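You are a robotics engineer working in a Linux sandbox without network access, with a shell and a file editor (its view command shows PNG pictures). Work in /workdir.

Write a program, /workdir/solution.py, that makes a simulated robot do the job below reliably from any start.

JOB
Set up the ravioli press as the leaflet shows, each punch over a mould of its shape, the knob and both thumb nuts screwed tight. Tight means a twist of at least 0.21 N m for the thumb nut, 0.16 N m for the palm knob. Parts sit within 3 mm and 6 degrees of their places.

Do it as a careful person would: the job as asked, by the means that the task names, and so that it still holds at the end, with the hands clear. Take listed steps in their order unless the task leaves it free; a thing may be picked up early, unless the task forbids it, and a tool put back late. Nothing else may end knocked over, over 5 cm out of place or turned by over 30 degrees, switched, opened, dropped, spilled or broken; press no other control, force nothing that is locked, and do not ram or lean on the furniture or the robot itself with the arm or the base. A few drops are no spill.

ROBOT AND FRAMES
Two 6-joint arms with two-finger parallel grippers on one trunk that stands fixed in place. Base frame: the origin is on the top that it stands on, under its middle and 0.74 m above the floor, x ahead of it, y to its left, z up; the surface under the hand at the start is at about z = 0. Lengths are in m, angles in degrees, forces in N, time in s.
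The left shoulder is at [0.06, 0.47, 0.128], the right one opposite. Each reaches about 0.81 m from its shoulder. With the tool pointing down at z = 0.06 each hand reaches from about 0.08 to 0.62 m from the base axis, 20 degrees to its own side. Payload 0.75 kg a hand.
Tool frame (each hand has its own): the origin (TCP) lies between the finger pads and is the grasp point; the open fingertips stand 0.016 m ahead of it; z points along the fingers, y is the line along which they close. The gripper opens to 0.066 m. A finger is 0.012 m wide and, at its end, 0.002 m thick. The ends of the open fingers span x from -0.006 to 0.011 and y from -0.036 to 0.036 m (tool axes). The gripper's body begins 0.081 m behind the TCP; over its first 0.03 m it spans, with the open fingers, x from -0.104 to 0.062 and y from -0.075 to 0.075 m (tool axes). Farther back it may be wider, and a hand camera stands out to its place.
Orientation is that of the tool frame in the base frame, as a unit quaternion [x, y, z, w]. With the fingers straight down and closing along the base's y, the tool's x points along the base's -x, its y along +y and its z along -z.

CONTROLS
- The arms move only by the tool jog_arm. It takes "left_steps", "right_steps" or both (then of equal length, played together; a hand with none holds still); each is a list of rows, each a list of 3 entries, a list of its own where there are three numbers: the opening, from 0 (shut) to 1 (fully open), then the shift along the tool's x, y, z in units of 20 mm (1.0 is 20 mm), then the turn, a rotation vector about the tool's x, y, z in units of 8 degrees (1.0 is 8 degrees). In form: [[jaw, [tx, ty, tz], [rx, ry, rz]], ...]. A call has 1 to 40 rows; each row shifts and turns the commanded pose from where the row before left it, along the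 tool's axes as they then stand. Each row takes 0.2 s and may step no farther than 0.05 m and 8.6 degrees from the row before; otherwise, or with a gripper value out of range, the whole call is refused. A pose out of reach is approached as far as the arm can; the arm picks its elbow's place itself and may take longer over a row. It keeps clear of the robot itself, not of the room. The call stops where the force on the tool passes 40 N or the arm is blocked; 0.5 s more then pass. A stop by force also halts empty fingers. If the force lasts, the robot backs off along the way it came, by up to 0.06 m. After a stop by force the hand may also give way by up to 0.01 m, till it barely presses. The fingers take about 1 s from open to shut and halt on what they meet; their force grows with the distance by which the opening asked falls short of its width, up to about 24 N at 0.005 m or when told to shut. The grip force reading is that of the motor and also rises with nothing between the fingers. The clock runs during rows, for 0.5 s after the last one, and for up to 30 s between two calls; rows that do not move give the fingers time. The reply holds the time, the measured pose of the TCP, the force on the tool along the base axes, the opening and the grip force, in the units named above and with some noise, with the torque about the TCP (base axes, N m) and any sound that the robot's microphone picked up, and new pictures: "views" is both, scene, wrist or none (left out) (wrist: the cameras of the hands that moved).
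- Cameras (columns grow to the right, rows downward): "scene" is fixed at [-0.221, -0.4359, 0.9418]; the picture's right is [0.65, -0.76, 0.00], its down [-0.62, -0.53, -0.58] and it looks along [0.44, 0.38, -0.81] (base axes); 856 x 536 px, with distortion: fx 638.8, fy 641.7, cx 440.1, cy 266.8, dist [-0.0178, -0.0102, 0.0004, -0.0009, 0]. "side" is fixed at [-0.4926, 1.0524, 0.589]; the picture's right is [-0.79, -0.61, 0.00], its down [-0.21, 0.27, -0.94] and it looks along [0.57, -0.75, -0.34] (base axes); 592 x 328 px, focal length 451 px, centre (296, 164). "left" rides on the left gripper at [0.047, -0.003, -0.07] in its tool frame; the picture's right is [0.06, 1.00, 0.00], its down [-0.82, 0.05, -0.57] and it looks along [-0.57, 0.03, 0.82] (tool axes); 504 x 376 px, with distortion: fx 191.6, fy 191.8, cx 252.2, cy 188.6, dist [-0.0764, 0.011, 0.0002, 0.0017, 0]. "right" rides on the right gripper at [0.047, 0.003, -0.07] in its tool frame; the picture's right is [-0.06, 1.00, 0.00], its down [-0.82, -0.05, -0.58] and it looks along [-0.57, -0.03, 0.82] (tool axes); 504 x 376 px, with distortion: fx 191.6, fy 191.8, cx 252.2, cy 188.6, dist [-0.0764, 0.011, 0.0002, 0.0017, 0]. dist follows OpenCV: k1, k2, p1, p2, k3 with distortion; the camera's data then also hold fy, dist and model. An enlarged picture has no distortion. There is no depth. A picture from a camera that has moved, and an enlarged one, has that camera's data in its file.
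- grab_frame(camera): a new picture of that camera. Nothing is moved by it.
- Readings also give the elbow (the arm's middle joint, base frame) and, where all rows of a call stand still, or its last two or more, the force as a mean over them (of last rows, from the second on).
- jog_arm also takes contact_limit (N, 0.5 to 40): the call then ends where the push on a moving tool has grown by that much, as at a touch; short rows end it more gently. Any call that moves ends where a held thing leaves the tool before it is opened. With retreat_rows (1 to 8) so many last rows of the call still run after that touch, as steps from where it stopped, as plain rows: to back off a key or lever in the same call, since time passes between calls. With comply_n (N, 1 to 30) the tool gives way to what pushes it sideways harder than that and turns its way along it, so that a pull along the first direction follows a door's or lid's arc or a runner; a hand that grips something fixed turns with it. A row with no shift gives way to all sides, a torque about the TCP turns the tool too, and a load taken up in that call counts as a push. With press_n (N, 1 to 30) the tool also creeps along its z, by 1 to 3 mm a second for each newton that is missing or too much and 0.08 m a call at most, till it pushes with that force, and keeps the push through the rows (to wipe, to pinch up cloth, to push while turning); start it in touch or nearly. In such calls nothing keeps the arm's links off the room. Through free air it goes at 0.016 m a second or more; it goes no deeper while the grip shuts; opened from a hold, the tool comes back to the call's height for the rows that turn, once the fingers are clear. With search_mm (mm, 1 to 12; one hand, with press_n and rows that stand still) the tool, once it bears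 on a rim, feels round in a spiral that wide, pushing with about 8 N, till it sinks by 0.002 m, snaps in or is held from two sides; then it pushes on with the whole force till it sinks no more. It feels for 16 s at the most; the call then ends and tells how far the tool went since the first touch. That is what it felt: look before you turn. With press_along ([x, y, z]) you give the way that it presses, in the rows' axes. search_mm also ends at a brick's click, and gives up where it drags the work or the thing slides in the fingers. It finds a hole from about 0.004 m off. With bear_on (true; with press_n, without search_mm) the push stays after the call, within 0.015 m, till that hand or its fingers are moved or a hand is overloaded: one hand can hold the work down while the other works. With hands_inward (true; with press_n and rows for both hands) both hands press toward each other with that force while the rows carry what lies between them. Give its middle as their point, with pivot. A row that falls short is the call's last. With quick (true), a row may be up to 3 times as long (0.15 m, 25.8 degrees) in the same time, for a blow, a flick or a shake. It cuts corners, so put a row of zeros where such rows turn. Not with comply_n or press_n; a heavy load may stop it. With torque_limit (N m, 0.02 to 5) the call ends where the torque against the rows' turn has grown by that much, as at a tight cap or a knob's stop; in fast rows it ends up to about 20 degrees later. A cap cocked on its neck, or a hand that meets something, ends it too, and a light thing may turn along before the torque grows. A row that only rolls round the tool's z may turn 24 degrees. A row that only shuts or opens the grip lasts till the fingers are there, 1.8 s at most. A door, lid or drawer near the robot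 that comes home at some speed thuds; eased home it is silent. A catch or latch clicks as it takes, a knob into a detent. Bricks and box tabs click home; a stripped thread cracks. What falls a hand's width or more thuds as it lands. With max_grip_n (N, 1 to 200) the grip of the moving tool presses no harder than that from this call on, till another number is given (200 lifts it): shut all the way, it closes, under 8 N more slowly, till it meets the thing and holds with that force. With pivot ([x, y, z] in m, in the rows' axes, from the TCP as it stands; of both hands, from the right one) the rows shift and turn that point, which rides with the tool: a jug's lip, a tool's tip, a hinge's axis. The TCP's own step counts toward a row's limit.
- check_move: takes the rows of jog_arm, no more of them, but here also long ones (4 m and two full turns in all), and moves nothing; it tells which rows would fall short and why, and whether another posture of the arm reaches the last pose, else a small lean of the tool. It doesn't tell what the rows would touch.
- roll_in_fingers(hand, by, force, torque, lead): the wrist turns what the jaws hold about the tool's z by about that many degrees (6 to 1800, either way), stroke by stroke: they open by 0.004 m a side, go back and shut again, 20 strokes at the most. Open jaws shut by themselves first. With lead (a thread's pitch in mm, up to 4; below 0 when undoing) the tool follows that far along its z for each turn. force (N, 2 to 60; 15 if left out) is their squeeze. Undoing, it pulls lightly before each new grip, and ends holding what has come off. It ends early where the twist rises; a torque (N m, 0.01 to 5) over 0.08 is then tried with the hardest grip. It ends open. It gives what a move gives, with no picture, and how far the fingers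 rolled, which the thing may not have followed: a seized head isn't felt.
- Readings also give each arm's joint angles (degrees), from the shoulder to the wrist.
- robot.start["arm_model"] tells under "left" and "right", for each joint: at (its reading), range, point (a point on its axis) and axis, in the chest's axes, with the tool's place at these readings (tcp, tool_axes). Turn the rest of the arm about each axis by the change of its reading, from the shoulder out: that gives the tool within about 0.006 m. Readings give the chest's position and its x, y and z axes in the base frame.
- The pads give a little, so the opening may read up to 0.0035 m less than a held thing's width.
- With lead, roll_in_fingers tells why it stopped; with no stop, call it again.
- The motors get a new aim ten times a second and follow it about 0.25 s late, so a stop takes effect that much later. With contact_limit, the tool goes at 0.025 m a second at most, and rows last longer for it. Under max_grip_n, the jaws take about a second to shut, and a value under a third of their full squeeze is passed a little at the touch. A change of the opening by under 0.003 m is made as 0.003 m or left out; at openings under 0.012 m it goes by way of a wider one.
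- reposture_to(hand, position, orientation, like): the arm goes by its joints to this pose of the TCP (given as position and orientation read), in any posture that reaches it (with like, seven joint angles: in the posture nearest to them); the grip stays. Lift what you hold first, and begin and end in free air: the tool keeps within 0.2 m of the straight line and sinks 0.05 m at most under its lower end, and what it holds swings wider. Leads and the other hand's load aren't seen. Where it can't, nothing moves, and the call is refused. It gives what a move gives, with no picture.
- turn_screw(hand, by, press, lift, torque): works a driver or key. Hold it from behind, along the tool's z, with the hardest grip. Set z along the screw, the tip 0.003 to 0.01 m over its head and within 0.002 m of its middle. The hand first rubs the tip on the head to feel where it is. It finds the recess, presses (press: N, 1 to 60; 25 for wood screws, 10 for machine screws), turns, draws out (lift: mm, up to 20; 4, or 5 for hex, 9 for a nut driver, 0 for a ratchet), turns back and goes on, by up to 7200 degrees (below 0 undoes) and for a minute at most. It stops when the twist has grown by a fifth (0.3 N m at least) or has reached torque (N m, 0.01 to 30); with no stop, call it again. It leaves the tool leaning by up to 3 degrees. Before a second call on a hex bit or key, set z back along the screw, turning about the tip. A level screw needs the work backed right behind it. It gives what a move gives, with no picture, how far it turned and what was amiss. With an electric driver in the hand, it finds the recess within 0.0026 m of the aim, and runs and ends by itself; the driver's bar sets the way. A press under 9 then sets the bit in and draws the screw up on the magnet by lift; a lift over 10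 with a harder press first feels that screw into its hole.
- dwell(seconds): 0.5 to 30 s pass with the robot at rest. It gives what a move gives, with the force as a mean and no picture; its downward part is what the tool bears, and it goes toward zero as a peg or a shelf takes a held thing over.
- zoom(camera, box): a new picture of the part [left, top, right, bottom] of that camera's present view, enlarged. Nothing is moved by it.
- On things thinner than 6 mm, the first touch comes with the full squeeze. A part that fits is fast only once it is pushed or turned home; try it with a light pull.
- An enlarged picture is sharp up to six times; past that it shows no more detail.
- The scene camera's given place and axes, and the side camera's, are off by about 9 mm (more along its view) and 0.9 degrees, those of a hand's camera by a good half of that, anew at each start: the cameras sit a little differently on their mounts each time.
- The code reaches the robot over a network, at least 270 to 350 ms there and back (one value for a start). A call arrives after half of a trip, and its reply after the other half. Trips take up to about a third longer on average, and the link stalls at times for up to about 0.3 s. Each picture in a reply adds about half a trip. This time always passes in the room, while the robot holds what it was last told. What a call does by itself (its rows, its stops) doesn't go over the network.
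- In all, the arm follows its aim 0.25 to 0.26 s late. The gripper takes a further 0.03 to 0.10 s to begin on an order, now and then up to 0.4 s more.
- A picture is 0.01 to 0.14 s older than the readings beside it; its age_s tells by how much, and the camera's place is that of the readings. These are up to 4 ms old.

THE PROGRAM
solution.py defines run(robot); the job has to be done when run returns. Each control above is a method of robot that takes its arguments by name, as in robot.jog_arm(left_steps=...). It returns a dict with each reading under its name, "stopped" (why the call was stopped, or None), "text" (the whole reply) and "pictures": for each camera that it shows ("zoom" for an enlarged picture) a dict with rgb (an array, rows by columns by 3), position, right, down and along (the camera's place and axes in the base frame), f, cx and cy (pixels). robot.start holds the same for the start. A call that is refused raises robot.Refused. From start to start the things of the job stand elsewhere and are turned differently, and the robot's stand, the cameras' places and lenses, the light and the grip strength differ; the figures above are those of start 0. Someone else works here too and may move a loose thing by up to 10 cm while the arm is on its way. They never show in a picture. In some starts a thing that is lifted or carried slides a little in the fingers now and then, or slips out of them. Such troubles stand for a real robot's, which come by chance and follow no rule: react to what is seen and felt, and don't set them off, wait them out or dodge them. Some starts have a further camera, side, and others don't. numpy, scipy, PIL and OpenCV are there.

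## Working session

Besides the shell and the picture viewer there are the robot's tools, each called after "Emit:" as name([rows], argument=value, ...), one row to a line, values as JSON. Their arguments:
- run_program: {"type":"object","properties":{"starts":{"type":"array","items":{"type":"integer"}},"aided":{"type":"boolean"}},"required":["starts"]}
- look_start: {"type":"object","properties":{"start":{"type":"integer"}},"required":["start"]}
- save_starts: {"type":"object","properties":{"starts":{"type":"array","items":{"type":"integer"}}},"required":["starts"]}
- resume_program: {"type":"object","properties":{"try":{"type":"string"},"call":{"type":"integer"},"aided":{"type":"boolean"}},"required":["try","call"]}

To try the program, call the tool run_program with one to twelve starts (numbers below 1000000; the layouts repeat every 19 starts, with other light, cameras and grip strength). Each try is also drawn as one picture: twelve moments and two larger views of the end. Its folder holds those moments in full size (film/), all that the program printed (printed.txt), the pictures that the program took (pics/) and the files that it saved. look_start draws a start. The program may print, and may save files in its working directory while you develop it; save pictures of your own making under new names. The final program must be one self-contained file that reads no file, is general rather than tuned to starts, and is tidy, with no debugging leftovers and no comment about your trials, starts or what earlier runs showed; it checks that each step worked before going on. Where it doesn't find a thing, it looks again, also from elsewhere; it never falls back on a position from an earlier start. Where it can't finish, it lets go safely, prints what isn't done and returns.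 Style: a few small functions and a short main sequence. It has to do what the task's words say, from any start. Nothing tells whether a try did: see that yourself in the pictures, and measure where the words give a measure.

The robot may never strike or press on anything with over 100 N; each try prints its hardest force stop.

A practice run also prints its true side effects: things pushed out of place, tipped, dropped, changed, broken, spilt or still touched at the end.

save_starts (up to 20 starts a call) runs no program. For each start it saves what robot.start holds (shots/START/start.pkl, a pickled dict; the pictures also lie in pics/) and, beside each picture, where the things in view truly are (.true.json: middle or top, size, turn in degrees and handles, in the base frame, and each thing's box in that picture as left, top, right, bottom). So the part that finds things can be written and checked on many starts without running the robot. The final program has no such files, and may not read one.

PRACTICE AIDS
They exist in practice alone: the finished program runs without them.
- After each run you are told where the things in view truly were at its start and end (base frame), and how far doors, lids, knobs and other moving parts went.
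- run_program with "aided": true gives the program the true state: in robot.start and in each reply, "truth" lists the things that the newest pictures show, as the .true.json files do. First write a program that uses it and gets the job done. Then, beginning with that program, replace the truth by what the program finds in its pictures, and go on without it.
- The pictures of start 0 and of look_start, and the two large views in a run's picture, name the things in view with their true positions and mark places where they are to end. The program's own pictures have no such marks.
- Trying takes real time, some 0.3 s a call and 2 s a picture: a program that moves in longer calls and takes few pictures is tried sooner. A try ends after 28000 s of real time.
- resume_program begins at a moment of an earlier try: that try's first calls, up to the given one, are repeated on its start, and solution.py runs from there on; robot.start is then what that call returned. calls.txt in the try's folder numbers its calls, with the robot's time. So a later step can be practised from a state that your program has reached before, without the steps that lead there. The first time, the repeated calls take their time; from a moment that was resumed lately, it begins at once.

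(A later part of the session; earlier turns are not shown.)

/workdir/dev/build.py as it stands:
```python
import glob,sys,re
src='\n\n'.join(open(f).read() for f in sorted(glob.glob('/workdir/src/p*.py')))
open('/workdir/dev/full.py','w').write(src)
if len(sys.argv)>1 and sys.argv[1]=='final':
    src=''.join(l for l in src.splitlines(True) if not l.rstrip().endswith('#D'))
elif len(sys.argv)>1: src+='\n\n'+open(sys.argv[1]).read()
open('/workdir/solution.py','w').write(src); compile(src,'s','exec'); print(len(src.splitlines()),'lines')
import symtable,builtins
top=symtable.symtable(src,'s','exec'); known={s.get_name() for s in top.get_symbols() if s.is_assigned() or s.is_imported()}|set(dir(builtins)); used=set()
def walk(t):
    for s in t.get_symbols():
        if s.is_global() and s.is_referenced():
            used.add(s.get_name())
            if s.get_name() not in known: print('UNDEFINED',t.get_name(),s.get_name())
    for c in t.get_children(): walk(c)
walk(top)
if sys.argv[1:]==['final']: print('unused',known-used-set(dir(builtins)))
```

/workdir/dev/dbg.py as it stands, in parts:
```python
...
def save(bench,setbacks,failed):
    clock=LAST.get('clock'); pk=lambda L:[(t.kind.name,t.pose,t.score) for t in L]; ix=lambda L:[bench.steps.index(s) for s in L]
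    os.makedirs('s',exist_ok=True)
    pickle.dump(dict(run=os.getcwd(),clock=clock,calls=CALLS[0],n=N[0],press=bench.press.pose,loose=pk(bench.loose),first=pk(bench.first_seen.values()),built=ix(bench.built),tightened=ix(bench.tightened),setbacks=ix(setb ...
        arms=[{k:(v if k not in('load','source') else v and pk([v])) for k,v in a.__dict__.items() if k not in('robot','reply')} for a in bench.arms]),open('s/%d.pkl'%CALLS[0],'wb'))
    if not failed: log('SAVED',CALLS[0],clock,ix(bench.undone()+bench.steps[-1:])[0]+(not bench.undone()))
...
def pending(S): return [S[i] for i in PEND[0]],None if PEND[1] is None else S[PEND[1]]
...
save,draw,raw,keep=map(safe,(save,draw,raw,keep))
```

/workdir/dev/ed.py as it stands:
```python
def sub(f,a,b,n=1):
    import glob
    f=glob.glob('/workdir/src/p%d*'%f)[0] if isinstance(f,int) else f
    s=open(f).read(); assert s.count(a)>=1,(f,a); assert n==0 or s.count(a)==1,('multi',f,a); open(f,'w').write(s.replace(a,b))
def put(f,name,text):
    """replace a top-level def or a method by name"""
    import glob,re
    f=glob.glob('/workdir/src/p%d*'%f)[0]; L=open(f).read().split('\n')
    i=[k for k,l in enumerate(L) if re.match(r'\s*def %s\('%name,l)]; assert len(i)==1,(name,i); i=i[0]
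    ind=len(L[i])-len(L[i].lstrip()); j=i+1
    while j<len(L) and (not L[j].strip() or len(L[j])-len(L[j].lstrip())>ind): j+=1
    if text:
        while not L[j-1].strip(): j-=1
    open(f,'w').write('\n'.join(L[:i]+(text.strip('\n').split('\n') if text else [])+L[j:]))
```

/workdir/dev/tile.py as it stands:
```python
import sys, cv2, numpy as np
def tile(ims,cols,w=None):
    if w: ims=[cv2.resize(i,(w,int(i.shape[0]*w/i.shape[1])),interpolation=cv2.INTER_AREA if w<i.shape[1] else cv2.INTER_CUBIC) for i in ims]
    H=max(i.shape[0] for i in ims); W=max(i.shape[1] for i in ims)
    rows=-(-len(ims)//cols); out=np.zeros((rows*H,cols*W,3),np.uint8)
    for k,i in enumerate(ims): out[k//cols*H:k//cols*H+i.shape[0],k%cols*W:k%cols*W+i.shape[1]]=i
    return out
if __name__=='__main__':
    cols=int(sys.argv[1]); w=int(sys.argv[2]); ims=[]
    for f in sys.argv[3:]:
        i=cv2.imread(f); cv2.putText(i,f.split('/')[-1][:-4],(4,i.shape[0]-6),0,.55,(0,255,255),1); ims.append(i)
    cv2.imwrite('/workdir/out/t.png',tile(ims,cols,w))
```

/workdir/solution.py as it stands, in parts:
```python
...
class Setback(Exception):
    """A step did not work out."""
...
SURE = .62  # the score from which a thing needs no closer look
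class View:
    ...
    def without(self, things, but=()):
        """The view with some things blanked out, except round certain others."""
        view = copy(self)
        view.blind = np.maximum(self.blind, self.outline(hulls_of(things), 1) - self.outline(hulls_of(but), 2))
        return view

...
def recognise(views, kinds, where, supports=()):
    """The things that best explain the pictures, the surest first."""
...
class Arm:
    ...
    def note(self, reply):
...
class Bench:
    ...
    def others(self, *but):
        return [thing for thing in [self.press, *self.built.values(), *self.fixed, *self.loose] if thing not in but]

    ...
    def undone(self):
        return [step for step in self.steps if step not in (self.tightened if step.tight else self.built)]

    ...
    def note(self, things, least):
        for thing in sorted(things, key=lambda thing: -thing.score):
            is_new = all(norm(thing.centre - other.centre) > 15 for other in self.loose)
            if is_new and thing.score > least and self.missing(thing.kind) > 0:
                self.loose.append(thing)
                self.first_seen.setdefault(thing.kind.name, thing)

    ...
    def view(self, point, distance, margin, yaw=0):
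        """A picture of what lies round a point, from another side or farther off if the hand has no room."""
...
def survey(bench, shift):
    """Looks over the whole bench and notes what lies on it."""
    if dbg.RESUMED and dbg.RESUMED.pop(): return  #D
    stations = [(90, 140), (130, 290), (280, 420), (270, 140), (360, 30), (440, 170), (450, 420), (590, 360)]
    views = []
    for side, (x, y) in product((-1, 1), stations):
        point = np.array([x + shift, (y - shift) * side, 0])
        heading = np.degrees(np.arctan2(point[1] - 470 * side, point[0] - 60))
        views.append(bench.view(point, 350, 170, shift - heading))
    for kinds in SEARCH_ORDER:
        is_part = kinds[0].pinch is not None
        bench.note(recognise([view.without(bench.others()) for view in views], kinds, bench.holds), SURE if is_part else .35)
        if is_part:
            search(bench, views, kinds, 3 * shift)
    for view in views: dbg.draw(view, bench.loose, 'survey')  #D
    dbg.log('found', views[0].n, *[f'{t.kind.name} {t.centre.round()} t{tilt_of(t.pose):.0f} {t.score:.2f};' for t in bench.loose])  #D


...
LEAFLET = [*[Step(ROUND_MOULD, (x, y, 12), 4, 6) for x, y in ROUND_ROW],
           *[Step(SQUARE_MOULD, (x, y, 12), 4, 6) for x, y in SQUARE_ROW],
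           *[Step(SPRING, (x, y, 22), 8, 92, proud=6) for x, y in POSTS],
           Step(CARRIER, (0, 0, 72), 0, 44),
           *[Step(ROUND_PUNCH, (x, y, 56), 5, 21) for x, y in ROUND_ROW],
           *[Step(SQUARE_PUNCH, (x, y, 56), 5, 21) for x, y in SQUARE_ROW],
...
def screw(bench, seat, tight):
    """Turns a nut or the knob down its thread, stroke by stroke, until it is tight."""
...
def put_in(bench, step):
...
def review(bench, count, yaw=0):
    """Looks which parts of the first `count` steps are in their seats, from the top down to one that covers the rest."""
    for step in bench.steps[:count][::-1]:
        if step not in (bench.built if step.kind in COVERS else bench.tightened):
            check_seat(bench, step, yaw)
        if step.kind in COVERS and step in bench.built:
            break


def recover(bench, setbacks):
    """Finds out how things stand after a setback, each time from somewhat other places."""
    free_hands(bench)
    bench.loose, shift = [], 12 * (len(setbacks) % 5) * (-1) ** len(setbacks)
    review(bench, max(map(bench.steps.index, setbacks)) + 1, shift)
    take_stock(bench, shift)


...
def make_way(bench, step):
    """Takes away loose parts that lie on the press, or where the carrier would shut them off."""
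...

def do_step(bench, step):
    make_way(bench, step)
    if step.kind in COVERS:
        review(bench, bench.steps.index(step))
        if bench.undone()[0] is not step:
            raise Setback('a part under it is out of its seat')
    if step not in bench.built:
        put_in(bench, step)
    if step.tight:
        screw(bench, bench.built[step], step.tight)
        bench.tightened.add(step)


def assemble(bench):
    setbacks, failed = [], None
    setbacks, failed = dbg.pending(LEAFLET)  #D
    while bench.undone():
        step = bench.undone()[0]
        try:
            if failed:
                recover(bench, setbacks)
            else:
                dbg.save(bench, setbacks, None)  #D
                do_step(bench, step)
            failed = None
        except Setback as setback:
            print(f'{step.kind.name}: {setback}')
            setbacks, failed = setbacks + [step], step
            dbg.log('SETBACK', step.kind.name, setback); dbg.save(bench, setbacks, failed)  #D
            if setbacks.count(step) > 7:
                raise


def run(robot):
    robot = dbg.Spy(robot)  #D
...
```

```bash
cd /workdir; grep -il "Traceback\|Error\|refused\|Warning" runs/*/printed.txt | while read f; do echo "$f: $(grep -i "Error\|refused\|Warning" $f | tail -1 | cut -c1-160)"; done
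cat > /tmp/e.py <<'E'
import sys; sys.path.insert(0,'/workdir/dev')
from ed import *
put(7,'do_step','''
def do_step(bench, step):
    number = bench.steps.index(step)
    make_way(bench, step)
    if step.kind is not bench.steps[number - 1].kind:
        review(bench, number)
        if bench.undone()[0] is not step:
            raise Setback('an earlier part is out of its seat')
    if step not in bench.built:
        put_in(bench, step)
    if step.tight:
        screw(bench, bench.built[step], step.tight)
        bench.tightened.add(step)
''')
put(7,'assemble','''
def assemble(bench):
    """Takes the leaflet's steps in their order, and takes stock anew after each setback."""
    setbacks, in_doubt = [], False
    setbacks, in_doubt = dbg.pending(LEAFLET)  #D
    while bench.undone():
        step = bench.undone()[0]
        try:
            if in_doubt:
                recover(bench, setbacks)
            else:
                dbg.save(bench, setbacks, None)  #D
                do_step(bench, step)
            in_doubt = False
        except Setback as setback:
            print(f'{step.kind.name}: {setback}')
            setbacks, in_doubt = setbacks + [step], True
            dbg.log('SETBACK', step.kind.name, setback); dbg.save(bench, setbacks, step)  #D
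            if setbacks.count(step) > 7:
                raise
''')
sub(7,'''    """Looks which parts of the first `count` steps are in their seats, from the top down to one that covers the rest."""''','''    """Looks which parts of the first `count` steps are in their seats, from the top down to a cover."""''')
sub(5,'''        bench.note(recognise([view.without(bench.others()) for view in views], kinds, bench.holds), SURE if is_part else .35)
''','''        found = recognise([view.without(bench.others()) for view in views], kinds, bench.holds)
        bench.note(found, SURE if is_part else .35)
''')
E
python /tmp/e.py; python dev/build.py final; awk 'length>120{print FILENAME": "FNR": "length}' solution.py; grep -n "dbg\|#D\|open(\|start [0-9]\|trial" solution.py; cd dev; timeout 550 python mock.py /workdir/runs/023_start115/s/70.pkl
```

```text
runs/003_start0/printed.txt: /workdir/runs/003_start0 ['.link', 'solution.py', 'printed.txt', 'pics'] 2 ['Refused', '__class__', '__copy__', '__deepcopy__', '__delattr__', '__dict__', '__di
runs/011_start57/printed.txt: NameError: name 'colours' is not defined
runs/011_start75/printed.txt: NameError: name 'colours' is not defined
runs/013_start69/printed.txt: 
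runs/014_start69/printed.txt: 
runs/014_start78/printed.txt: RecursionError: maximum recursion depth exceeded
runs/014_start83/printed.txt: 
runs/014_start85/printed.txt: RecursionError: maximum recursion depth exceeded
runs/015_start69/printed.txt: AttributeError: 'Arm' object has no attribute 'lead'. Did you mean: 'load'?
runs/015_start78/printed.txt: AttributeError: 'Arm' object has no attribute 'lead'. Did you mean: 'load'?
runs/015_start83/printed.txt: AttributeError: 'Arm' object has no attribute 'lead'. Did you mean: 'load'?
runs/015_start85/printed.txt: AttributeError: 'Arm' object has no attribute 'lead'. Did you mean: 'load'?
runs/020_start100/printed.txt: _pickle.PicklingError: Can't pickle <class '<run_path>.Thing'>: import of module '<run_path>' failed
runs/020_start101/printed.txt: _pickle.PicklingError: Can't pickle <class '<run_path>.Thing'>: import of module '<run_path>' failed
runs/020_start102/printed.txt: _pickle.PicklingError: Can't pickle <class '<run_path>.Thing'>: import of module '<run_path>' failed
runs/020_start104/printed.txt: _pickle.PicklingError: Can't pickle <class '<run_path>.Thing'>: import of module '<run_path>' failed
runs/020_start105/printed.txt: _pickle.PicklingError: Can't pickle <class '<run_path>.Thing'>: import of module '<run_path>' failed
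runs/020_start106/printed.txt: _pickle.PicklingError: Can't pickle <class '<run_path>.Thing'>: import of module '<run_path>' failed
runs/020_start112/printed.txt: _pickle.PicklingError: Can't pickle <class '<run_path>.Thing'>: import of module '<run_path>' failed
runs/020_start95/printed.txt: _pickle.PicklingError: Can't pickle <class '<run_path>.Thing'>: import of module '<run_path>' failed
runs/020_start96/printed.txt: _pickle.PicklingError: Can't pickle <class '<run_path>.Thing'>: import of module '<run_path>' failed
runs/020_start97/printed.txt: _pickle.PicklingError: Can't pickle <class '<run_path>.Thing'>: import of module '<run_path>' failed
runs/020_start98/printed.txt: _pickle.PicklingError: Can't pickle <class '<run_path>.Thing'>: import of module '<run_path>' failed
runs/020_start99/printed.txt: _pickle.PicklingError: Can't pickle <class '<run_path>.Thing'>: import of module '<run_path>' failed
runs/027_start152/printed.txt: 
runs/027_start154/printed.txt: 
runs/027_start169/printed.txt: 
1379 lines
unused {'run'}
[102 2s] relay [150.  70.  10.] 0.00 0.25 right 0.00 round mould
[254 8s] relay [190.  10.  10.] 0.00 0.11 right 0.00 square mould
[388 13s] ahead square punch [293.29  53.39  19.16] 2.57 0.08
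[388 13s] ahead round punch [280.87 -27.43  18.96] 0.05 0.02
[388 17s] ahead thumb nut [469.97 249.48   7.78] 10.67 9.90
[511 29s] relay [220. -10.  19.] 0.00 18.84 right 50.00 round punch
The press is set up.
calls 909 clock 1343.3999999999946
```

```bash
cd /workdir; df -h . | tail -1; rm -rf src_v5; cp -r src src_v5; cp solution.py final_v2.py; md5sum solution.py
```

```text
/dev/vda        252G   14G   68G  17% /
fb3d28aaa21e0988dab3be69aec96fc8  solution.py
```

Emit:
run_program(starts=[248,251,254,255,257,260,261,262,263,264,265,266])

```text
start 248: the program ran to its end; ended at 2462 s after 1302 calls; force stops 0; side effects: none; picture: runs/039_start248/film.png
truly, at the start (base frame, m): round mould middle [0.426, -0.066, 0.01], turned -18.0 degrees; round punch middle [0.516, -0.32, 0.019], turned 166.0 degrees; round mould middle [0.357, -0.162, 0.01], turned -72.0 degrees; round punch middle [0.404, -0.333, 0.016], turned -63.0 degrees; round mould middle [0.188, 0.004, 0.01], turned -148.0 degrees; round punch middle [0.276, -0.028, 0.019], turned 101.0 degrees; square mould middle [0.274, -0.129, 0.01], turned -104.0 degrees; square punch middle [0.289, 0.053, 0.019], turned -151.0 degrees; square mould middle [0.567, -0.17, 0.01], turned 27.0 degrees; square punch middle [0.131, -0.079, 0.019], turned 18.0 degrees; square mould middle [0.124, -0.216, 0.01], turned -168.0 degrees; square punch middle [0.304, -0.242, 0.019], turned 162.0 degrees; punch carrier middle [0.308, 0.425, 0.011], turned 95.0 degrees; top plate middle [0.554, 0.499, 0.019], turned -38.0 degrees; coil spring middle [0.143, 0.24, 0.025], turned -32.0 degrees; coil spring middle [0.485, 0.143, 0.025], turned 134.0 degrees
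truly, at the end (base frame, m): round mould middle [0.411, 0.038, 0.022], turned -62.0 degrees; round punch middle [0.411, 0.1, 0.075], turned -37.0 degrees; round mould middle [0.411, 0.1, 0.022], turned 63.0 degrees; round punch middle [0.411, 0.161, 0.075], turned 99.0 degrees; round mould middle [0.411, 0.162, 0.022], turned -87.0 degrees; round punch middle [0.412, 0.038, 0.075], turned -9.0 degrees; square mould middle [0.349, 0.1, 0.022], turned 180.0 degrees; square punch middle [0.349, 0.038, 0.075], turned 180.0 degrees; square mould middle [0.349, 0.039, 0.022], turned 0.0 degrees; square punch middle [0.348, 0.162, 0.075], turned 90.0 degrees; square mould middle [0.349, 0.162, 0.022], turned -179.0 degrees; square punch middle [0.349, 0.1, 0.075], turned 0.0 degrees; punch carrier middle [0.38, 0.1, 0.083], turned -90.0 degrees; top plate middle [0.38, 0.1, 0.113], turned -90.0 degrees; coil spring middle [0.379, 0.213, 0.047], turned 124.0 degrees; coil spring middle [0.38, -0.012, 0.047], turned 112.0 degrees
spring: stopped in row 7 (left hand): the held thing left the tool; the commanded pose is now the measured one
The press is set up.

start 251: the program ran to its end; ended at 2697 s after 1421 calls; force stops 0; side effects: none; picture: runs/039_start251/film.png
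truly, at the start (base frame, m): round mould middle [0.489, -0.054, 0.01], turned -50.0 degrees; round punch middle [0.358, -0.208, 0.019], turned 109.0 degrees; round mould middle [0.245, -0.262, 0.01], turned 16.0 degrees; round punch middle [0.293, -0.184, 0.019], turned -85.0 degrees; round mould middle [0.191, -0.126, 0.01], turned 179.0 degrees; round punch middle [0.435, -0.054, 0.016], turned 84.0 degrees; square mould middle [0.247, 0.036, 0.01], turned 8.0 degrees; square punch middle [0.495, 0.051, 0.019], turned -5.0 degrees; square mould middle [0.169, -0.024, 0.01], turned 99.0 degrees; square punch middle [0.414, -0.205, 0.021], turned -90.0 degrees; square mould middle [0.163, -0.359, 0.01], turned 143.0 degrees; square punch middle [0.601, -0.299, 0.019], turned 107.0 degrees; punch carrier middle [0.232, 0.343, 0.011], turned 62.0 degrees; top plate middle [0.574, 0.423, 0.019], turned 167.0 degrees; coil spring middle [0.227, -0.057, 0.025], turned 26.0 degrees; coil spring middle [0.434, 0.303, 0.025], turned 81.0 degrees
truly, at the end (base frame, m): round mould middle [0.411, 0.1, 0.022], turned 41.0 degrees; round punch middle [0.411, 0.101, 0.075], turned 138.0 degrees; round mould middle [0.411, 0.039, 0.022], turned -132.0 degrees; round punch middle [0.411, 0.039, 0.075], turned -101.0 degrees; round mould middle [0.41, 0.162, 0.022], turned 180.0 degrees; round punch middle [0.41, 0.163, 0.075], turned 130.0 degrees; square mould middle [0.349, 0.1, 0.022], turned 0.0 degrees; square punch middle [0.35, 0.039, 0.075], turned 90.0 degrees; square mould middle [0.349, 0.162, 0.022], turned 90.0 degrees; square punch middle [0.348, 0.162, 0.075], turned 0.0 degrees; square mould middle [0.349, 0.039, 0.022], turned -90.0 degrees; square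 punch middle [0.349, 0.1, 0.075], turned -179.0 degrees; punch carrier middle [0.38, 0.101, 0.083], turned -90.0 degrees; top plate middle [0.38, 0.101, 0.113], turned 90.0 degrees; coil spring middle [0.38, -0.012, 0.047], turned 22.0 degrees; coil spring middle [0.38, 0.214, 0.047], turned 63.0 degrees
round mould: stopped in row 11 (left hand): the held thing left the tool; the commanded pose is now the measured one
square mould: stopped in row 7 (left hand): the held thing left the tool; the commanded pose is now the measured one
The press is set up.

start 254: the program ran to its end; ended at 2428 s after 1314 calls; force stops 0; side effects: none; picture: runs/039_start254/film.png
truly, at the start (base frame, m): round mould middle [0.144, -0.004, 0.01], turned -108.0 degrees; round punch middle [0.63, -0.394, 0.019], turned -117.0 degrees; round mould middle [0.319, -0.21, 0.01], turned -20.0 degrees; round punch middle [0.18, -0.407, 0.019], turned -13.0 degrees; round mould middle [0.616, -0.258, 0.01], turned 162.0 degrees; round punch middle [0.183, -0.086, 0.019], turned 72.0 degrees; square mould middle [0.094, -0.217, 0.01], turned 46.0 degrees; square punch middle [0.545, -0.245, 0.019], turned 7.0 degrees; square mould middle [0.238, -0.206, 0.01], turned -97.0 degrees; square punch middle [0.292, -0.003, 0.019], turned 67.0 degrees; square mould middle [0.193, -0.306, 0.01], turned 24.0 degrees; square punch middle [0.357, -0.386, 0.019], turned -135.0 degrees; punch carrier middle [0.356, 0.326, 0.011], turned -82.0 degrees; top plate middle [0.511, 0.381, 0.019], turned 95.0 degrees; coil spring middle [0.197, 0.063, 0.025], turned -86.0 degrees; coil spring middle [0.149, 0.291, 0.025], turned 47.0 degrees
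truly, at the end (base frame, m): round mould middle [0.411, 0.0, 0.022], turned -140.0 degrees; round punch middle [0.412, 0.0, 0.075], turned -104.0 degrees; round mould middle [0.411, -0.062, 0.022], turned -35.0 degrees; round punch middle [0.411, -0.062, 0.075], turned 73.0 degrees; round mould middle [0.411, 0.062, 0.022], turned 161.0 degrees; round punch middle [0.412, 0.062, 0.075], turned 121.0 degrees; square mould middle [0.349, 0.062, 0.022], turned 90.0 degrees; square punch middle [0.349, -0.062, 0.075], turned 90.0 degrees; square mould middle [0.349, -0.062, 0.022], turned -90.0 degrees; square punch middle [0.35, 0.062, 0.075], turned 90.0 degrees; square mould middle [0.349, 0.0, 0.022], turned 0.0 degrees; square punch middle [0.35, 0.0, 0.075], turned 179.0 degrees; punch carrier middle [0.38, 0.0, 0.083], turned -90.0 degrees; top plate middle [0.38, 0.0, 0.113], turned 90.0 degrees; coil spring middle [0.38, 0.112, 0.047], turned -63.0 degrees; coil spring middle [0.38, -0.113, 0.047], turned -21.0 degrees
round mould: it was not where it had been
The press is set up.

start 255: the program ran to its end; ended at 2564 s after 1283 calls; force stops 0; side effects: none; picture: runs/039_start255/film.png
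truly, at the start (base frame, m): round mould middle [0.478, -0.133, 0.01], turned 122.0 degrees; round punch middle [0.336, -0.291, 0.019], turned 109.0 degrees; round mould middle [0.134, -0.348, 0.01], turned 72.0 degrees; round punch middle [0.097, -0.242, 0.019], turned 113.0 degrees; round mould middle [0.325, -0.399, 0.01], turned 54.0 degrees; round punch middle [0.544, -0.294, 0.019], turned 110.0 degrees; square mould middle [0.34, -0.206, 0.01], turned 30.0 degrees; square punch middle [0.548, -0.363, 0.019], turned -150.0 degrees; square mould middle [0.254, -0.201, 0.01], turned -38.0 degrees; square punch middle [0.48, -0.059, 0.019], turned -44.0 degrees; square mould middle [0.247, -0.315, 0.01], turned -73.0 degrees; square punch middle [0.517, -0.463, 0.019], turned -96.0 degrees; punch carrier middle [0.149, 0.234, 0.011], turned 133.0 degrees; top plate middle [0.53, 0.326, 0.019], turned -157.0 degrees; coil spring middle [0.157, -0.132, 0.025], turned 95.0 degrees; coil spring middle [0.495, 0.097, 0.025], turned -130.0 degrees
truly, at the end (base frame, m): round mould middle [0.411, -0.061, 0.022], turned 138.0 degrees; round punch middle [0.412, 0.001, 0.075], turned 111.0 degrees; round mould middle [0.411, 0.0, 0.022], turned -153.0 degrees; round mould middle [0.41, 0.062, 0.022], turned 114.0 degrees; round punch middle [0.411, -0.061, 0.075], turned 127.0 degrees; square mould middle [0.349, 0.063, 0.022], turned -90.0 degrees; square punch middle [0.349, 0.001, 0.075], turned 180.0 degrees; square mould middle [0.349, -0.001, 0.022], turned 0.0 degrees; square punch middle [0.35, 0.062, 0.075], turned -1.0 degrees; square mould middle [0.348, -0.062, 0.022], turned 0.0 degrees; square punch middle [0.35, -0.062, 0.075], turned -91.0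 degrees; punch carrier middle [0.38, 0.001, 0.083], turned -90.0 degrees; top plate middle [0.38, 0.0, 0.113], turned 90.0 degrees; coil spring middle [0.381, 0.114, 0.047], turned 125.0 degrees; coil spring middle [0.379, -0.113, 0.047], turned -135.0 degrees; thumb nut middle [0.38, -0.113, 0.107], turned -29.0 degrees
square mould: stopped in row 5 (right hand): the held thing left the tool; the commanded pose is now the measured one
The press is set up.

start 257: the program ran to its end; ended at 2574 s after 1308 calls; force stops 0; side effects: none; picture: runs/039_start257/film.png
truly, at the start (base frame, m): round mould middle [0.589, -0.166, 0.01], turned 102.0 degrees; round punch middle [0.338, -0.166, 0.019], turned 96.0 degrees; round mould middle [0.251, -0.163, 0.01], turned 14.0 degrees; round punch middle [0.471, -0.055, 0.019], turned -9.0 degrees; round mould middle [0.268, -0.241, 0.01], turned 114.0 degrees; round punch middle [0.148, -0.19, 0.019], turned 46.0 degrees; square mould middle [0.142, -0.116, 0.01], turned -173.0 degrees; square punch middle [0.566, -0.295, 0.019], turned -115.0 degrees; square mould middle [0.259, 0.124, 0.01], turned 132.0 degrees; square punch middle [0.193, -0.006, 0.019], turned -175.0 degrees; square mould middle [0.052, -0.246, 0.01], turned 25.0 degrees; square punch middle [0.472, -0.373, 0.019], turned 116.0 degrees; punch carrier middle [0.263, 0.501, 0.011], turned -97.0 degrees; top plate middle [0.455, 0.436, 0.019], turned -94.0 degrees; coil spring middle [0.412, -0.046, 0.025], turned 161.0 degrees; coil spring middle [0.273, -0.039, 0.025], turned 175.0 degrees
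truly, at the end (base frame, m): round mould middle [0.411, 0.101, 0.022], turned -126.0 degrees; round punch middle [0.411, 0.038, 0.075], turned 95.0 degrees; round mould middle [0.411, 0.038, 0.022], turned -166.0 degrees; round punch middle [0.411, 0.162, 0.075], turned 7.0 degrees; round mould middle [0.411, 0.162, 0.022], turned -137.0 degrees; round punch middle [0.411, 0.1, 0.075], turned 121.0 degrees; square mould middle [0.349, 0.162, 0.022], turned 90.0 degrees; square punch middle [0.35, 0.039, 0.075], turned -90.0 degrees; square mould middle [0.349, 0.038, 0.022], turned 90.0 degrees; square punch middle [0.35, 0.1, 0.075], turned -90.0 degrees; square mould middle [0.349, 0.101, 0.022], turned 0.0 degrees; square punch middle [0.349, 0.163, 0.075], turned -180.0 degrees; punch carrier middle [0.38, 0.1, 0.083], turned -90.0 degrees; top plate middle [0.38, 0.101, 0.113], turned -90.0 degrees; coil spring middle [0.38, -0.013, 0.047], turned 131.0 degrees; coil spring middle [0.38, 0.213, 0.047], turned -152.0 degrees
round mould: stopped in row 6 (right hand): the held thing left the tool; the commanded pose is now the measured one
square mould: it was not where it had been
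The press is set up.

start 260: the program ran to its end; ended at 2456 s after 1253 calls; force stops 0; side effects: none; picture: runs/039_start260/film.png
truly, at the start (base frame, m): round mould middle [0.273, -0.18, 0.01], turned -63.0 degrees; round punch middle [0.251, -0.281, 0.019], turned -75.0 degrees; round mould middle [0.167, -0.03, 0.01], turned -45.0 degrees; round punch middle [0.355, -0.379, 0.019], turned -139.0 degrees; round mould middle [0.598, -0.388, 0.01], turned -157.0 degrees; round punch middle [0.358, -0.254, 0.019], turned -28.0 degrees; square mould middle [0.185, -0.185, 0.01], turned 138.0 degrees; square punch middle [0.485, -0.157, 0.019], turned -177.0 degrees; square mould middle [0.076, -0.229, 0.01], turned 125.0 degrees; square punch middle [0.654, -0.269, 0.019], turned 4.0 degrees; square mould middle [0.182, -0.276, 0.01], turned -53.0 degrees; square punch middle [0.425, -0.185, 0.019], turned -98.0 degrees; punch carrier middle [0.248, 0.384, 0.011], turned 64.0 degrees; top plate middle [0.532, 0.403, 0.019], turned 174.0 degrees; coil spring middle [0.277, -0.103, 0.025], turned -133.0 degrees; coil spring middle [0.227, 0.138, 0.025], turned 109.0 degrees
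truly, at the end (base frame, m): round mould middle [0.411, 0.0, 0.022], turned -79.0 degrees; round punch middle [0.411, 0.0, 0.075], turned -86.0 degrees; round mould middle [0.411, 0.062, 0.022], turned 13.0 degrees; round punch middle [0.411, 0.062, 0.075], turned -95.0 degrees; round mould middle [0.411, -0.062, 0.022], turned -157.0 degrees; round punch middle [0.412, -0.062, 0.075], turned -30.0 degrees; square mould middle [0.349, -0.062, 0.022], turned -180.0 degrees; square punch middle [0.349, -0.062, 0.075], turned -180.0 degrees; square mould middle [0.349, 0.0, 0.022], turned 90.0 degrees; square punch middle [0.35, 0.063, 0.075], turned -90.0 degrees; square mould middle [0.349, 0.062, 0.022], turned 0.0 degrees; square punch middle [0.349, 0.0, 0.075], turned 180.0 degrees; punch carrier middle [0.38, 0.0, 0.083], turned -90.0 degrees; top plate middle [0.38, 0.0, 0.113], turned 90.0 degrees; coil spring middle [0.381, -0.113, 0.047], turned -147.0 degrees; coil spring middle [0.379, 0.113, 0.047], turned 126.0 degrees
The press is set up.

start 261: the program ran to its end; ended at 2722 s after 1316 calls; force stops 0; side effects: none; picture: runs/039_start261/film.png
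truly, at the start (base frame, m): round mould middle [0.662, -0.28, 0.01], turned -18.0 degrees; round punch middle [0.131, -0.305, 0.019], turned 67.0 degrees; round mould middle [0.264, -0.175, 0.01], turned -14.0 degrees; round punch middle [0.371, -0.422, 0.019], turned 176.0 degrees; round mould middle [0.614, -0.408, 0.01], turned -77.0 degrees; round punch middle [0.387, -0.187, 0.019], turned -91.0 degrees; square mould middle [0.463, -0.173, 0.01], turned 122.0 degrees; square punch middle [0.249, -0.083, 0.019], turned -13.0 degrees; square mould middle [0.277, -0.34, 0.01], turned -139.0 degrees; square punch middle [0.203, -0.314, 0.019], turned -8.0 degrees; square mould middle [0.172, -0.046, 0.01], turned -142.0 degrees; square punch middle [0.307, -0.251, 0.019], turned -165.0 degrees; punch carrier middle [0.222, 0.285, 0.011], turned -28.0 degrees; top plate middle [0.44, 0.307, 0.019], turned -86.0 degrees; coil spring middle [0.3, -0.015, 0.025], turned 92.0 degrees; coil spring middle [0.149, -0.236, 0.025], turned -86.0 degrees
truly, at the end (base frame, m): round mould middle [0.411, 0.0, 0.022], turned 55.0 degrees; round punch middle [0.41, 0.063, 0.075], turned -37.0 degrees; round mould middle [0.411, 0.062, 0.022], turned 1.0 degrees; round punch middle [0.411, 0.001, 0.075], turned -155.0 degrees; round mould middle [0.411, -0.062, 0.022], turned -63.0 degrees; round punch middle [0.41, -0.062, 0.075], turned -122.0 degrees; square mould middle [0.349, 0.0, 0.022], turned 0.0 degrees; square punch middle [0.349, 0.0, 0.075], turned 90.0 degrees; square mould middle [0.349, 0.062, 0.022], turned -90.0 degrees; square punch middle [0.348, -0.061, 0.075], turned -90.0 degrees; square mould middle [0.349, -0.062, 0.022], turned -91.0 degrees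; square punch middle [0.349, 0.063, 0.075], turned -89.0 degrees; punch carrier middle [0.38, 0.001, 0.083], turned -90.0 degrees; top plate middle [0.38, 0.0, 0.113], turned -90.0 degrees; coil spring middle [0.379, 0.113, 0.047], turned 115.0 degrees; coil spring middle [0.379, -0.113, 0.047], turned -118.0 degrees
round mould: it was not where it had been
carrier: it has swung too far in the fingers
The press is set up.

start 262: the program ran to its end; ended at 2347 s after 1172 calls; force stops 0; side effects: none; picture: runs/039_start262/film.png
truly, at the start (base frame, m): round mould middle [0.282, -0.352, 0.01], turned 80.0 degrees; round punch middle [0.252, -0.139, 0.019], turned -62.0 degrees; round mould middle [0.251, -0.263, 0.01], turned -42.0 degrees; round punch middle [0.415, -0.367, 0.021], turned 169.0 degrees; round mould middle [0.651, -0.296, 0.01], turned 19.0 degrees; round punch middle [0.365, -0.273, 0.019], turned 93.0 degrees; square mould middle [0.162, -0.221, 0.01], turned 173.0 degrees; square punch middle [0.397, -0.186, 0.019], turned 14.0 degrees; square mould middle [0.1, -0.104, 0.01], turned 26.0 degrees; square punch middle [0.554, -0.482, 0.019], turned -131.0 degrees; square mould middle [0.073, -0.295, 0.01], turned -2.0 degrees; square punch middle [0.459, -0.173, 0.019], turned -64.0 degrees; punch carrier middle [0.212, 0.29, 0.011], turned -105.0 degrees; top plate middle [0.454, 0.356, 0.019], turned -90.0 degrees; coil spring middle [0.48, 0.07, 0.025], turned -172.0 degrees; coil spring middle [0.26, -0.043, 0.025], turned -13.0 degrees
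truly, at the end (base frame, m): round mould middle [0.412, 0.062, 0.022], turned 93.0 degrees; round punch middle [0.411, 0.001, 0.075], turned -92.0 degrees; round mould middle [0.411, -0.062, 0.022], turned 2.0 degrees; round punch middle [0.411, 0.063, 0.075], turned -102.0 degrees; round punch middle [0.411, -0.061, 0.075], turned 104.0 degrees; square punch middle [0.349, -0.062, 0.075], turned -90.0 degrees; square mould middle [0.349, 0.063, 0.022], turned -90.0 degrees; square punch middle [0.348, 0.001, 0.075], turned -180.0 degrees; square mould middle [0.349, -0.063, 0.022], turned 0.0 degrees; square punch middle [0.349, 0.063, 0.075], turned 1.0 degrees; punch carrier middle [0.38, 0.0, 0.083], turned -90.0 degrees; top plate middle [0.38, 0.0, 0.113], turned -90.0 degrees; coil spring middle [0.38, -0.113, 0.047], turned -156.0 degrees; coil spring middle [0.38, 0.113, 0.047], turned 1.0 degrees; thumb nut middle [0.38, -0.113, 0.107], turned -20.0 degrees; thumb nut middle [0.38, 0.113, 0.107], turned 68.0 degrees
The press is set up.

start 263: the program ran to its end; ended at 2811 s after 1440 calls; force stops 0; side effects: none; picture: runs/039_start263/film.png
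truly, at the start (base frame, m): round mould middle [0.503, -0.475, 0.01], turned 111.0 degrees; round punch middle [0.576, -0.29, 0.019], turned -73.0 degrees; round mould middle [0.155, -0.268, 0.01], turned -14.0 degrees; round punch middle [0.465, -0.09, 0.019], turned 3.0 degrees; round mould middle [0.595, -0.372, 0.01], turned -103.0 degrees; round punch middle [0.081, -0.344, 0.019], turned -31.0 degrees; square mould middle [0.276, -0.251, 0.01], turned -164.0 degrees; square punch middle [0.466, -0.034, 0.019], turned -84.0 degrees; square mould middle [0.168, -0.126, 0.01], turned -93.0 degrees; square punch middle [0.414, -0.305, 0.021], turned -90.0 degrees; square mould middle [0.275, -0.333, 0.01], turned -7.0 degrees; square punch middle [0.442, -0.168, 0.019], turned -37.0 degrees; punch carrier middle [0.149, 0.293, 0.011], turned -174.0 degrees; top plate middle [0.451, 0.299, 0.019], turned -94.0 degrees; coil spring middle [0.271, 0.133, 0.025], turned 16.0 degrees; coil spring middle [0.207, -0.015, 0.025], turned 113.0 degrees
truly, at the end (base frame, m): round mould middle [0.411, 0.0, 0.022], turned 141.0 degrees; round punch middle [0.411, 0.001, 0.075], turned -54.0 degrees; round mould middle [0.411, 0.062, 0.022], turned -16.0 degrees; round punch middle [0.411, -0.061, 0.075], turned 19.0 degrees; round mould middle [0.411, -0.062, 0.022], turned -103.0 degrees; round punch middle [0.411, 0.062, 0.075], turned 110.0 degrees; square mould middle [0.349, 0.0, 0.022], turned -90.0 degrees; square punch middle [0.348, -0.062, 0.075], turned -90.0 degrees; square mould middle [0.349, 0.062, 0.022], turned 0.0 degrees; square punch middle [0.349, 0.063, 0.075], turned 0.0 degrees; square mould middle [0.35, -0.062, 0.022], turned 90.0 degrees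; square punch middle [0.349, 0.001, 0.075], turned 180.0 degrees; punch carrier middle [0.38, 0.001, 0.083], turned -90.0 degrees; top plate middle [0.38, 0.0, 0.113], turned -90.0 degrees; coil spring middle [0.38, -0.113, 0.047], turned -13.0 degrees; coil spring middle [0.379, 0.113, 0.047], turned 147.0 degrees
square punch: stopped in row 9 (right hand): the held thing left the tool; the commanded pose is now the measured one
The press is set up.

start 264: the program ran to its end; ended at 2479 s after 1275 calls; force stops 0; side effects: none; picture: runs/039_start264/film.png
truly, at the start (base frame, m): round mould middle [0.479, -0.077, 0.01], turned -48.0 degrees; round punch middle [0.194, -0.299, 0.019], turned -177.0 degrees; round mould middle [0.132, -0.235, 0.01], turned -75.0 degrees; round punch middle [0.278, -0.297, 0.019], turned 57.0 degrees; round mould middle [0.246, -0.213, 0.01], turned -2.0 degrees; round punch middle [0.571, -0.316, 0.019], turned 71.0 degrees; square mould middle [0.106, 0.026, 0.01], turned -82.0 degrees; square punch middle [0.419, -0.165, 0.019], turned -78.0 degrees; square mould middle [0.179, -0.398, 0.01], turned 168.0 degrees; square punch middle [0.371, -0.361, 0.02], turned 1.0 degrees; square mould middle [0.245, -0.056, 0.01], turned 114.0 degrees; square punch middle [0.651, -0.298, 0.019], turned 62.0 degrees; punch carrier middle [0.167, 0.324, 0.011], turned -166.0 degrees; top plate middle [0.45, 0.291, 0.019], turned -87.0 degrees; coil spring middle [0.5, 0.013, 0.025], turned -178.0 degrees; coil spring middle [0.236, 0.146, 0.025], turned -48.0 degrees
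truly, at the end (base frame, m): round mould middle [0.411, 0.0, 0.022], turned -4.0 degrees; round punch middle [0.411, -0.061, 0.075], turned 10.0 degrees; round mould middle [0.411, 0.062, 0.022], turned -106.0 degrees; round punch middle [0.411, 0.063, 0.075], turned 100.0 degrees; round mould middle [0.411, -0.062, 0.022], turned -35.0 degrees; round punch middle [0.411, 0.0, 0.075], turned 32.0 degrees; square mould middle [0.349, 0.0, 0.022], turned -90.0 degrees; square punch middle [0.349, -0.061, 0.075], turned -180.0 degrees; square mould middle [0.349, 0.062, 0.022], turned 180.0 degrees; square punch middle [0.349, 0.063, 0.075], turned 89.0 degrees; square mould middle [0.348, -0.062, 0.022], turned -180.0 degrees; square punch middle [0.35, 0.001, 0.075], turned 1.0 degrees; punch carrier middle [0.38, 0.001, 0.083], turned -90.0 degrees; top plate middle [0.381, 0.0, 0.113], turned -90.0 degrees; coil spring middle [0.379, -0.113, 0.047], turned 171.0 degrees; coil spring middle [0.38, 0.114, 0.047], turned 14.0 degrees
square mould: it was not where it had been
The press is set up.

start 265: the program ran to its end; ended at 2235 s after 1091 calls; force stops 0; side effects: none; picture: runs/039_start265/film.png
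truly, at the start (base frame, m): round mould middle [0.33, -0.235, 0.01], turned -130.0 degrees; round punch middle [0.071, -0.283, 0.019], turned 6.0 degrees; round mould middle [0.165, -0.335, 0.01], turned 123.0 degrees; round punch middle [0.557, -0.373, 0.019], turned 16.0 degrees; round mould middle [0.335, -0.408, 0.01], turned -73.0 degrees; round punch middle [0.294, -0.073, 0.019], turned 12.0 degrees; square mould middle [0.251, 0.088, 0.01], turned 21.0 degrees; square punch middle [0.322, -0.16, 0.019], turned -48.0 degrees; square mould middle [0.106, -0.185, 0.01], turned 135.0 degrees; square punch middle [0.499, -0.174, 0.019], turned 11.0 degrees; square mould middle [0.26, -0.354, 0.01], turned -110.0 degrees; square punch middle [0.607, -0.254, 0.019], turned -28.0 degrees; punch carrier middle [0.238, 0.363, 0.011], turned -119.0 degrees; top plate middle [0.56, 0.398, 0.019], turned -47.0 degrees; coil spring middle [0.232, 0.184, 0.025], turned 101.0 degrees; coil spring middle [0.183, 0.054, 0.025], turned 100.0 degrees
truly, at the end (base frame, m): round mould middle [0.411, 0.062, 0.022], turned -115.0 degrees; round punch middle [0.412, 0.0, 0.075], turned -36.0 degrees; round mould middle [0.411, 0.0, 0.022], turned 140.0 degrees; round punch middle [0.411, 0.062, 0.075], turned 46.0 degrees; round mould middle [0.411, -0.062, 0.022], turned -87.0 degrees; round punch middle [0.411, -0.061, 0.075], turned 41.0 degrees; square mould middle [0.349, 0.0, 0.022], turned 0.0 degrees; square punch middle [0.35, 0.001, 0.075], turned -90.0 degrees; square mould middle [0.349, 0.062, 0.022], turned 180.0 degrees; square punch middle [0.349, -0.062, 0.075], turned 0.0 degrees; square mould middle [0.348, -0.062, 0.022], turned -90.0 degrees; square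 punch middle [0.35, 0.062, 0.075], turned 0.0 degrees; punch carrier middle [0.38, 0.001, 0.083], turned -90.0 degrees; top plate middle [0.38, -0.001, 0.113], turned -90.0 degrees; coil spring middle [0.38, -0.113, 0.047], turned 63.0 degrees; coil spring middle [0.38, 0.113, 0.047], turned 128.0 degrees
The press is set up.

start 266: the program ran to its end; ended at 2634 s after 1281 calls; force stops 0; side effects: none; picture: runs/039_start266/film.png
truly, at the start (base frame, m): round mould middle [0.262, -0.076, 0.01], turned -132.0 degrees; round punch middle [0.477, -0.188, 0.019], turned -117.0 degrees; round mould middle [0.076, -0.264, 0.01], turned -51.0 degrees; round punch middle [0.424, -0.185, 0.016], turned -11.0 degrees; round mould middle [0.16, -0.27, 0.01], turned 100.0 degrees; round punch middle [0.152, -0.368, 0.019], turned -117.0 degrees; square mould middle [0.145, -0.184, 0.01], turned 97.0 degrees; square punch middle [0.495, -0.08, 0.019], turned -165.0 degrees; square mould middle [0.585, -0.318, 0.01], turned -22.0 degrees; square punch middle [0.528, -0.255, 0.019], turned 3.0 degrees; square mould middle [0.287, -0.392, 0.01], turned 119.0 degrees; square punch middle [0.352, -0.264, 0.019], turned 42.0 degrees; punch carrier middle [0.194, 0.277, 0.011], turned -168.0 degrees; top plate middle [0.514, 0.37, 0.019], turned 88.0 degrees; coil spring middle [0.48, 0.166, 0.025], turned 175.0 degrees; coil spring middle [0.187, -0.031, 0.025], turned 147.0 degrees
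truly, at the end (base frame, m): round mould middle [0.411, -0.062, 0.022], turned -176.0 degrees; round punch middle [0.411, -0.062, 0.075], turned 152.0 degrees; round mould middle [0.411, 0.063, 0.022], turned -80.0 degrees; round punch middle [0.411, 0.062, 0.075], turned 121.0 degrees; round mould middle [0.411, 0.0, 0.022], turned 99.0 degrees; round punch middle [0.411, 0.0, 0.075], turned 36.0 degrees; square mould middle [0.349, 0.061, 0.022], turned 90.0 degrees; square punch middle [0.349, 0.063, 0.075], turned -178.0 degrees; square mould middle [0.349, -0.062, 0.022], turned 90.0 degrees; square punch middle [0.35, 0.001, 0.075], turned 0.0 degrees; square mould middle [0.349, 0.0, 0.022], turned -180.0 degrees; square punch middle [0.349, -0.061, 0.075], turned 0.0 degrees; punch carrier middle [0.38, 0.001, 0.083], turned -90.0 degrees; top plate middle [0.38, 0.0, 0.113], turned 90.0 degrees; coil spring middle [0.38, -0.112, 0.047], turned 173.0 degrees; coil spring middle [0.38, 0.113, 0.047], turned 179.0 degrees
round mould: stopped in row 5 (right hand): the held thing left the tool; the commanded pose is now the measured one
The press is set up.
```

```bash
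cd /workdir; md5sum solution.py final_v2.py; ls runs/039_start255 runs/039_start255/film; ls runs/039_start255/pics | wc -l; tail -12 runs/039_start255/calls.txt | cut -c1-260; cat dev/seq.py dev/pz.py dev/tq.py
python - <<'E'
import cv2,glob,sys
sys.path.insert(0,'/workdir/dev')
from tile import tile
ims=[]
for f in sorted(glob.glob('/workdir/runs/039_*/film.png')):
    i=cv2.imread(f)[600:,:640].copy(); cv2.putText(i,f.split('/')[-2],(5,i.shape[0]-8),0,.7,(0,255,255),2); ims.append(i)
cv2.imwrite('/workdir/out/t.png',tile(ims,3,640))
E
```

```text
fb3d28aaa21e0988dab3be69aec96fc8  solution.py
fb3d28aaa21e0988dab3be69aec96fc8  final_v2.py
runs/039_start255:
calls.txt
film
film.png
pics
printed.txt
solution.py

runs/039_start255/film:
00_0s.png
01_53s.png
02_134s.png
03_237s.png
04_372s.png
05_576s.png
06_885s.png
07_1094s.png
08_1347s.png
09_1658s.png
10_2282s.png
11_2564s.png
336
1272 2544.7 s jog_arm
1273 2546.6 s jog_arm
1274 2548.8 s jog_arm
1275 2549.8 s jog_arm
1276 2550.8 s jog_arm
1277 2552.3 s jog_arm
1278 2554.1 s jog_arm
1279 2554.4 s zoom
1280 2555.1 s check_move
1281 2561.4 s jog_arm
1282 2561.7 s check_move
1283 2563.6 s jog_arm
import sys,re
L=[l.split() for l in open(sys.argv[1]+'/calls.txt')]
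s=''.join(l[3][0] for l in L)
for m in re.finditer(r'((c+j+)+z){14,}',s): print(m.start()+1,m.end(),s[max(0,m.start()-40):m.start()],'|',s[m.start():m.start()+12], [i+1 for i in range(max(0,m.start()-45),m.start()+10) if s[i]=='z'])
"""python dev/pz.py run call... : tile the pictures of these calls"""
import sys,glob,os,json
R=sys.argv[1]; L=[l.split() for l in open(R+'/calls.txt')]; Z=[int(l[0]) for l in L if l[3]=='zoom']
P=sorted(glob.glob(R+'/pics/*zoom.png'),key=lambda f:int(f.split('/')[-1].split('_')[0])); print(len(Z),len(P))
F=[P[Z.index(int(c))] for c in sys.argv[2:]]
for c,f in zip(sys.argv[2:],F): j=json.load(open(f[:-3]+'json')); print(c,f,{k:v for k,v in j.items() if k in('position','along')})
os.system('python /workdir/dev/tile.py 3 480 '+' '.join(F))
"""last torques of each screw step, and how it then sits"""
import sys,re
for R in sys.argv[1:]:
    out=[];T=[];n=0
    for l in open(R+'/log.txt'):
        w=l.split()
        if w[2]=='STROKE': n+=1; T=[]
        if w[2]=='DRAW': T.append(float(w[5]))
        if w[2]=='SEAT' and T:
            v=[float(x) for x in re.search(r'\[([^\]]*)\] \S+$',l.strip())[1].split()]
            out.append('%s strokes %d last %s z%.1f'%(w[4],n,T[-3:],v[5])); T=[];n=0
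    print(R[-3:],' | '.join(out))
```

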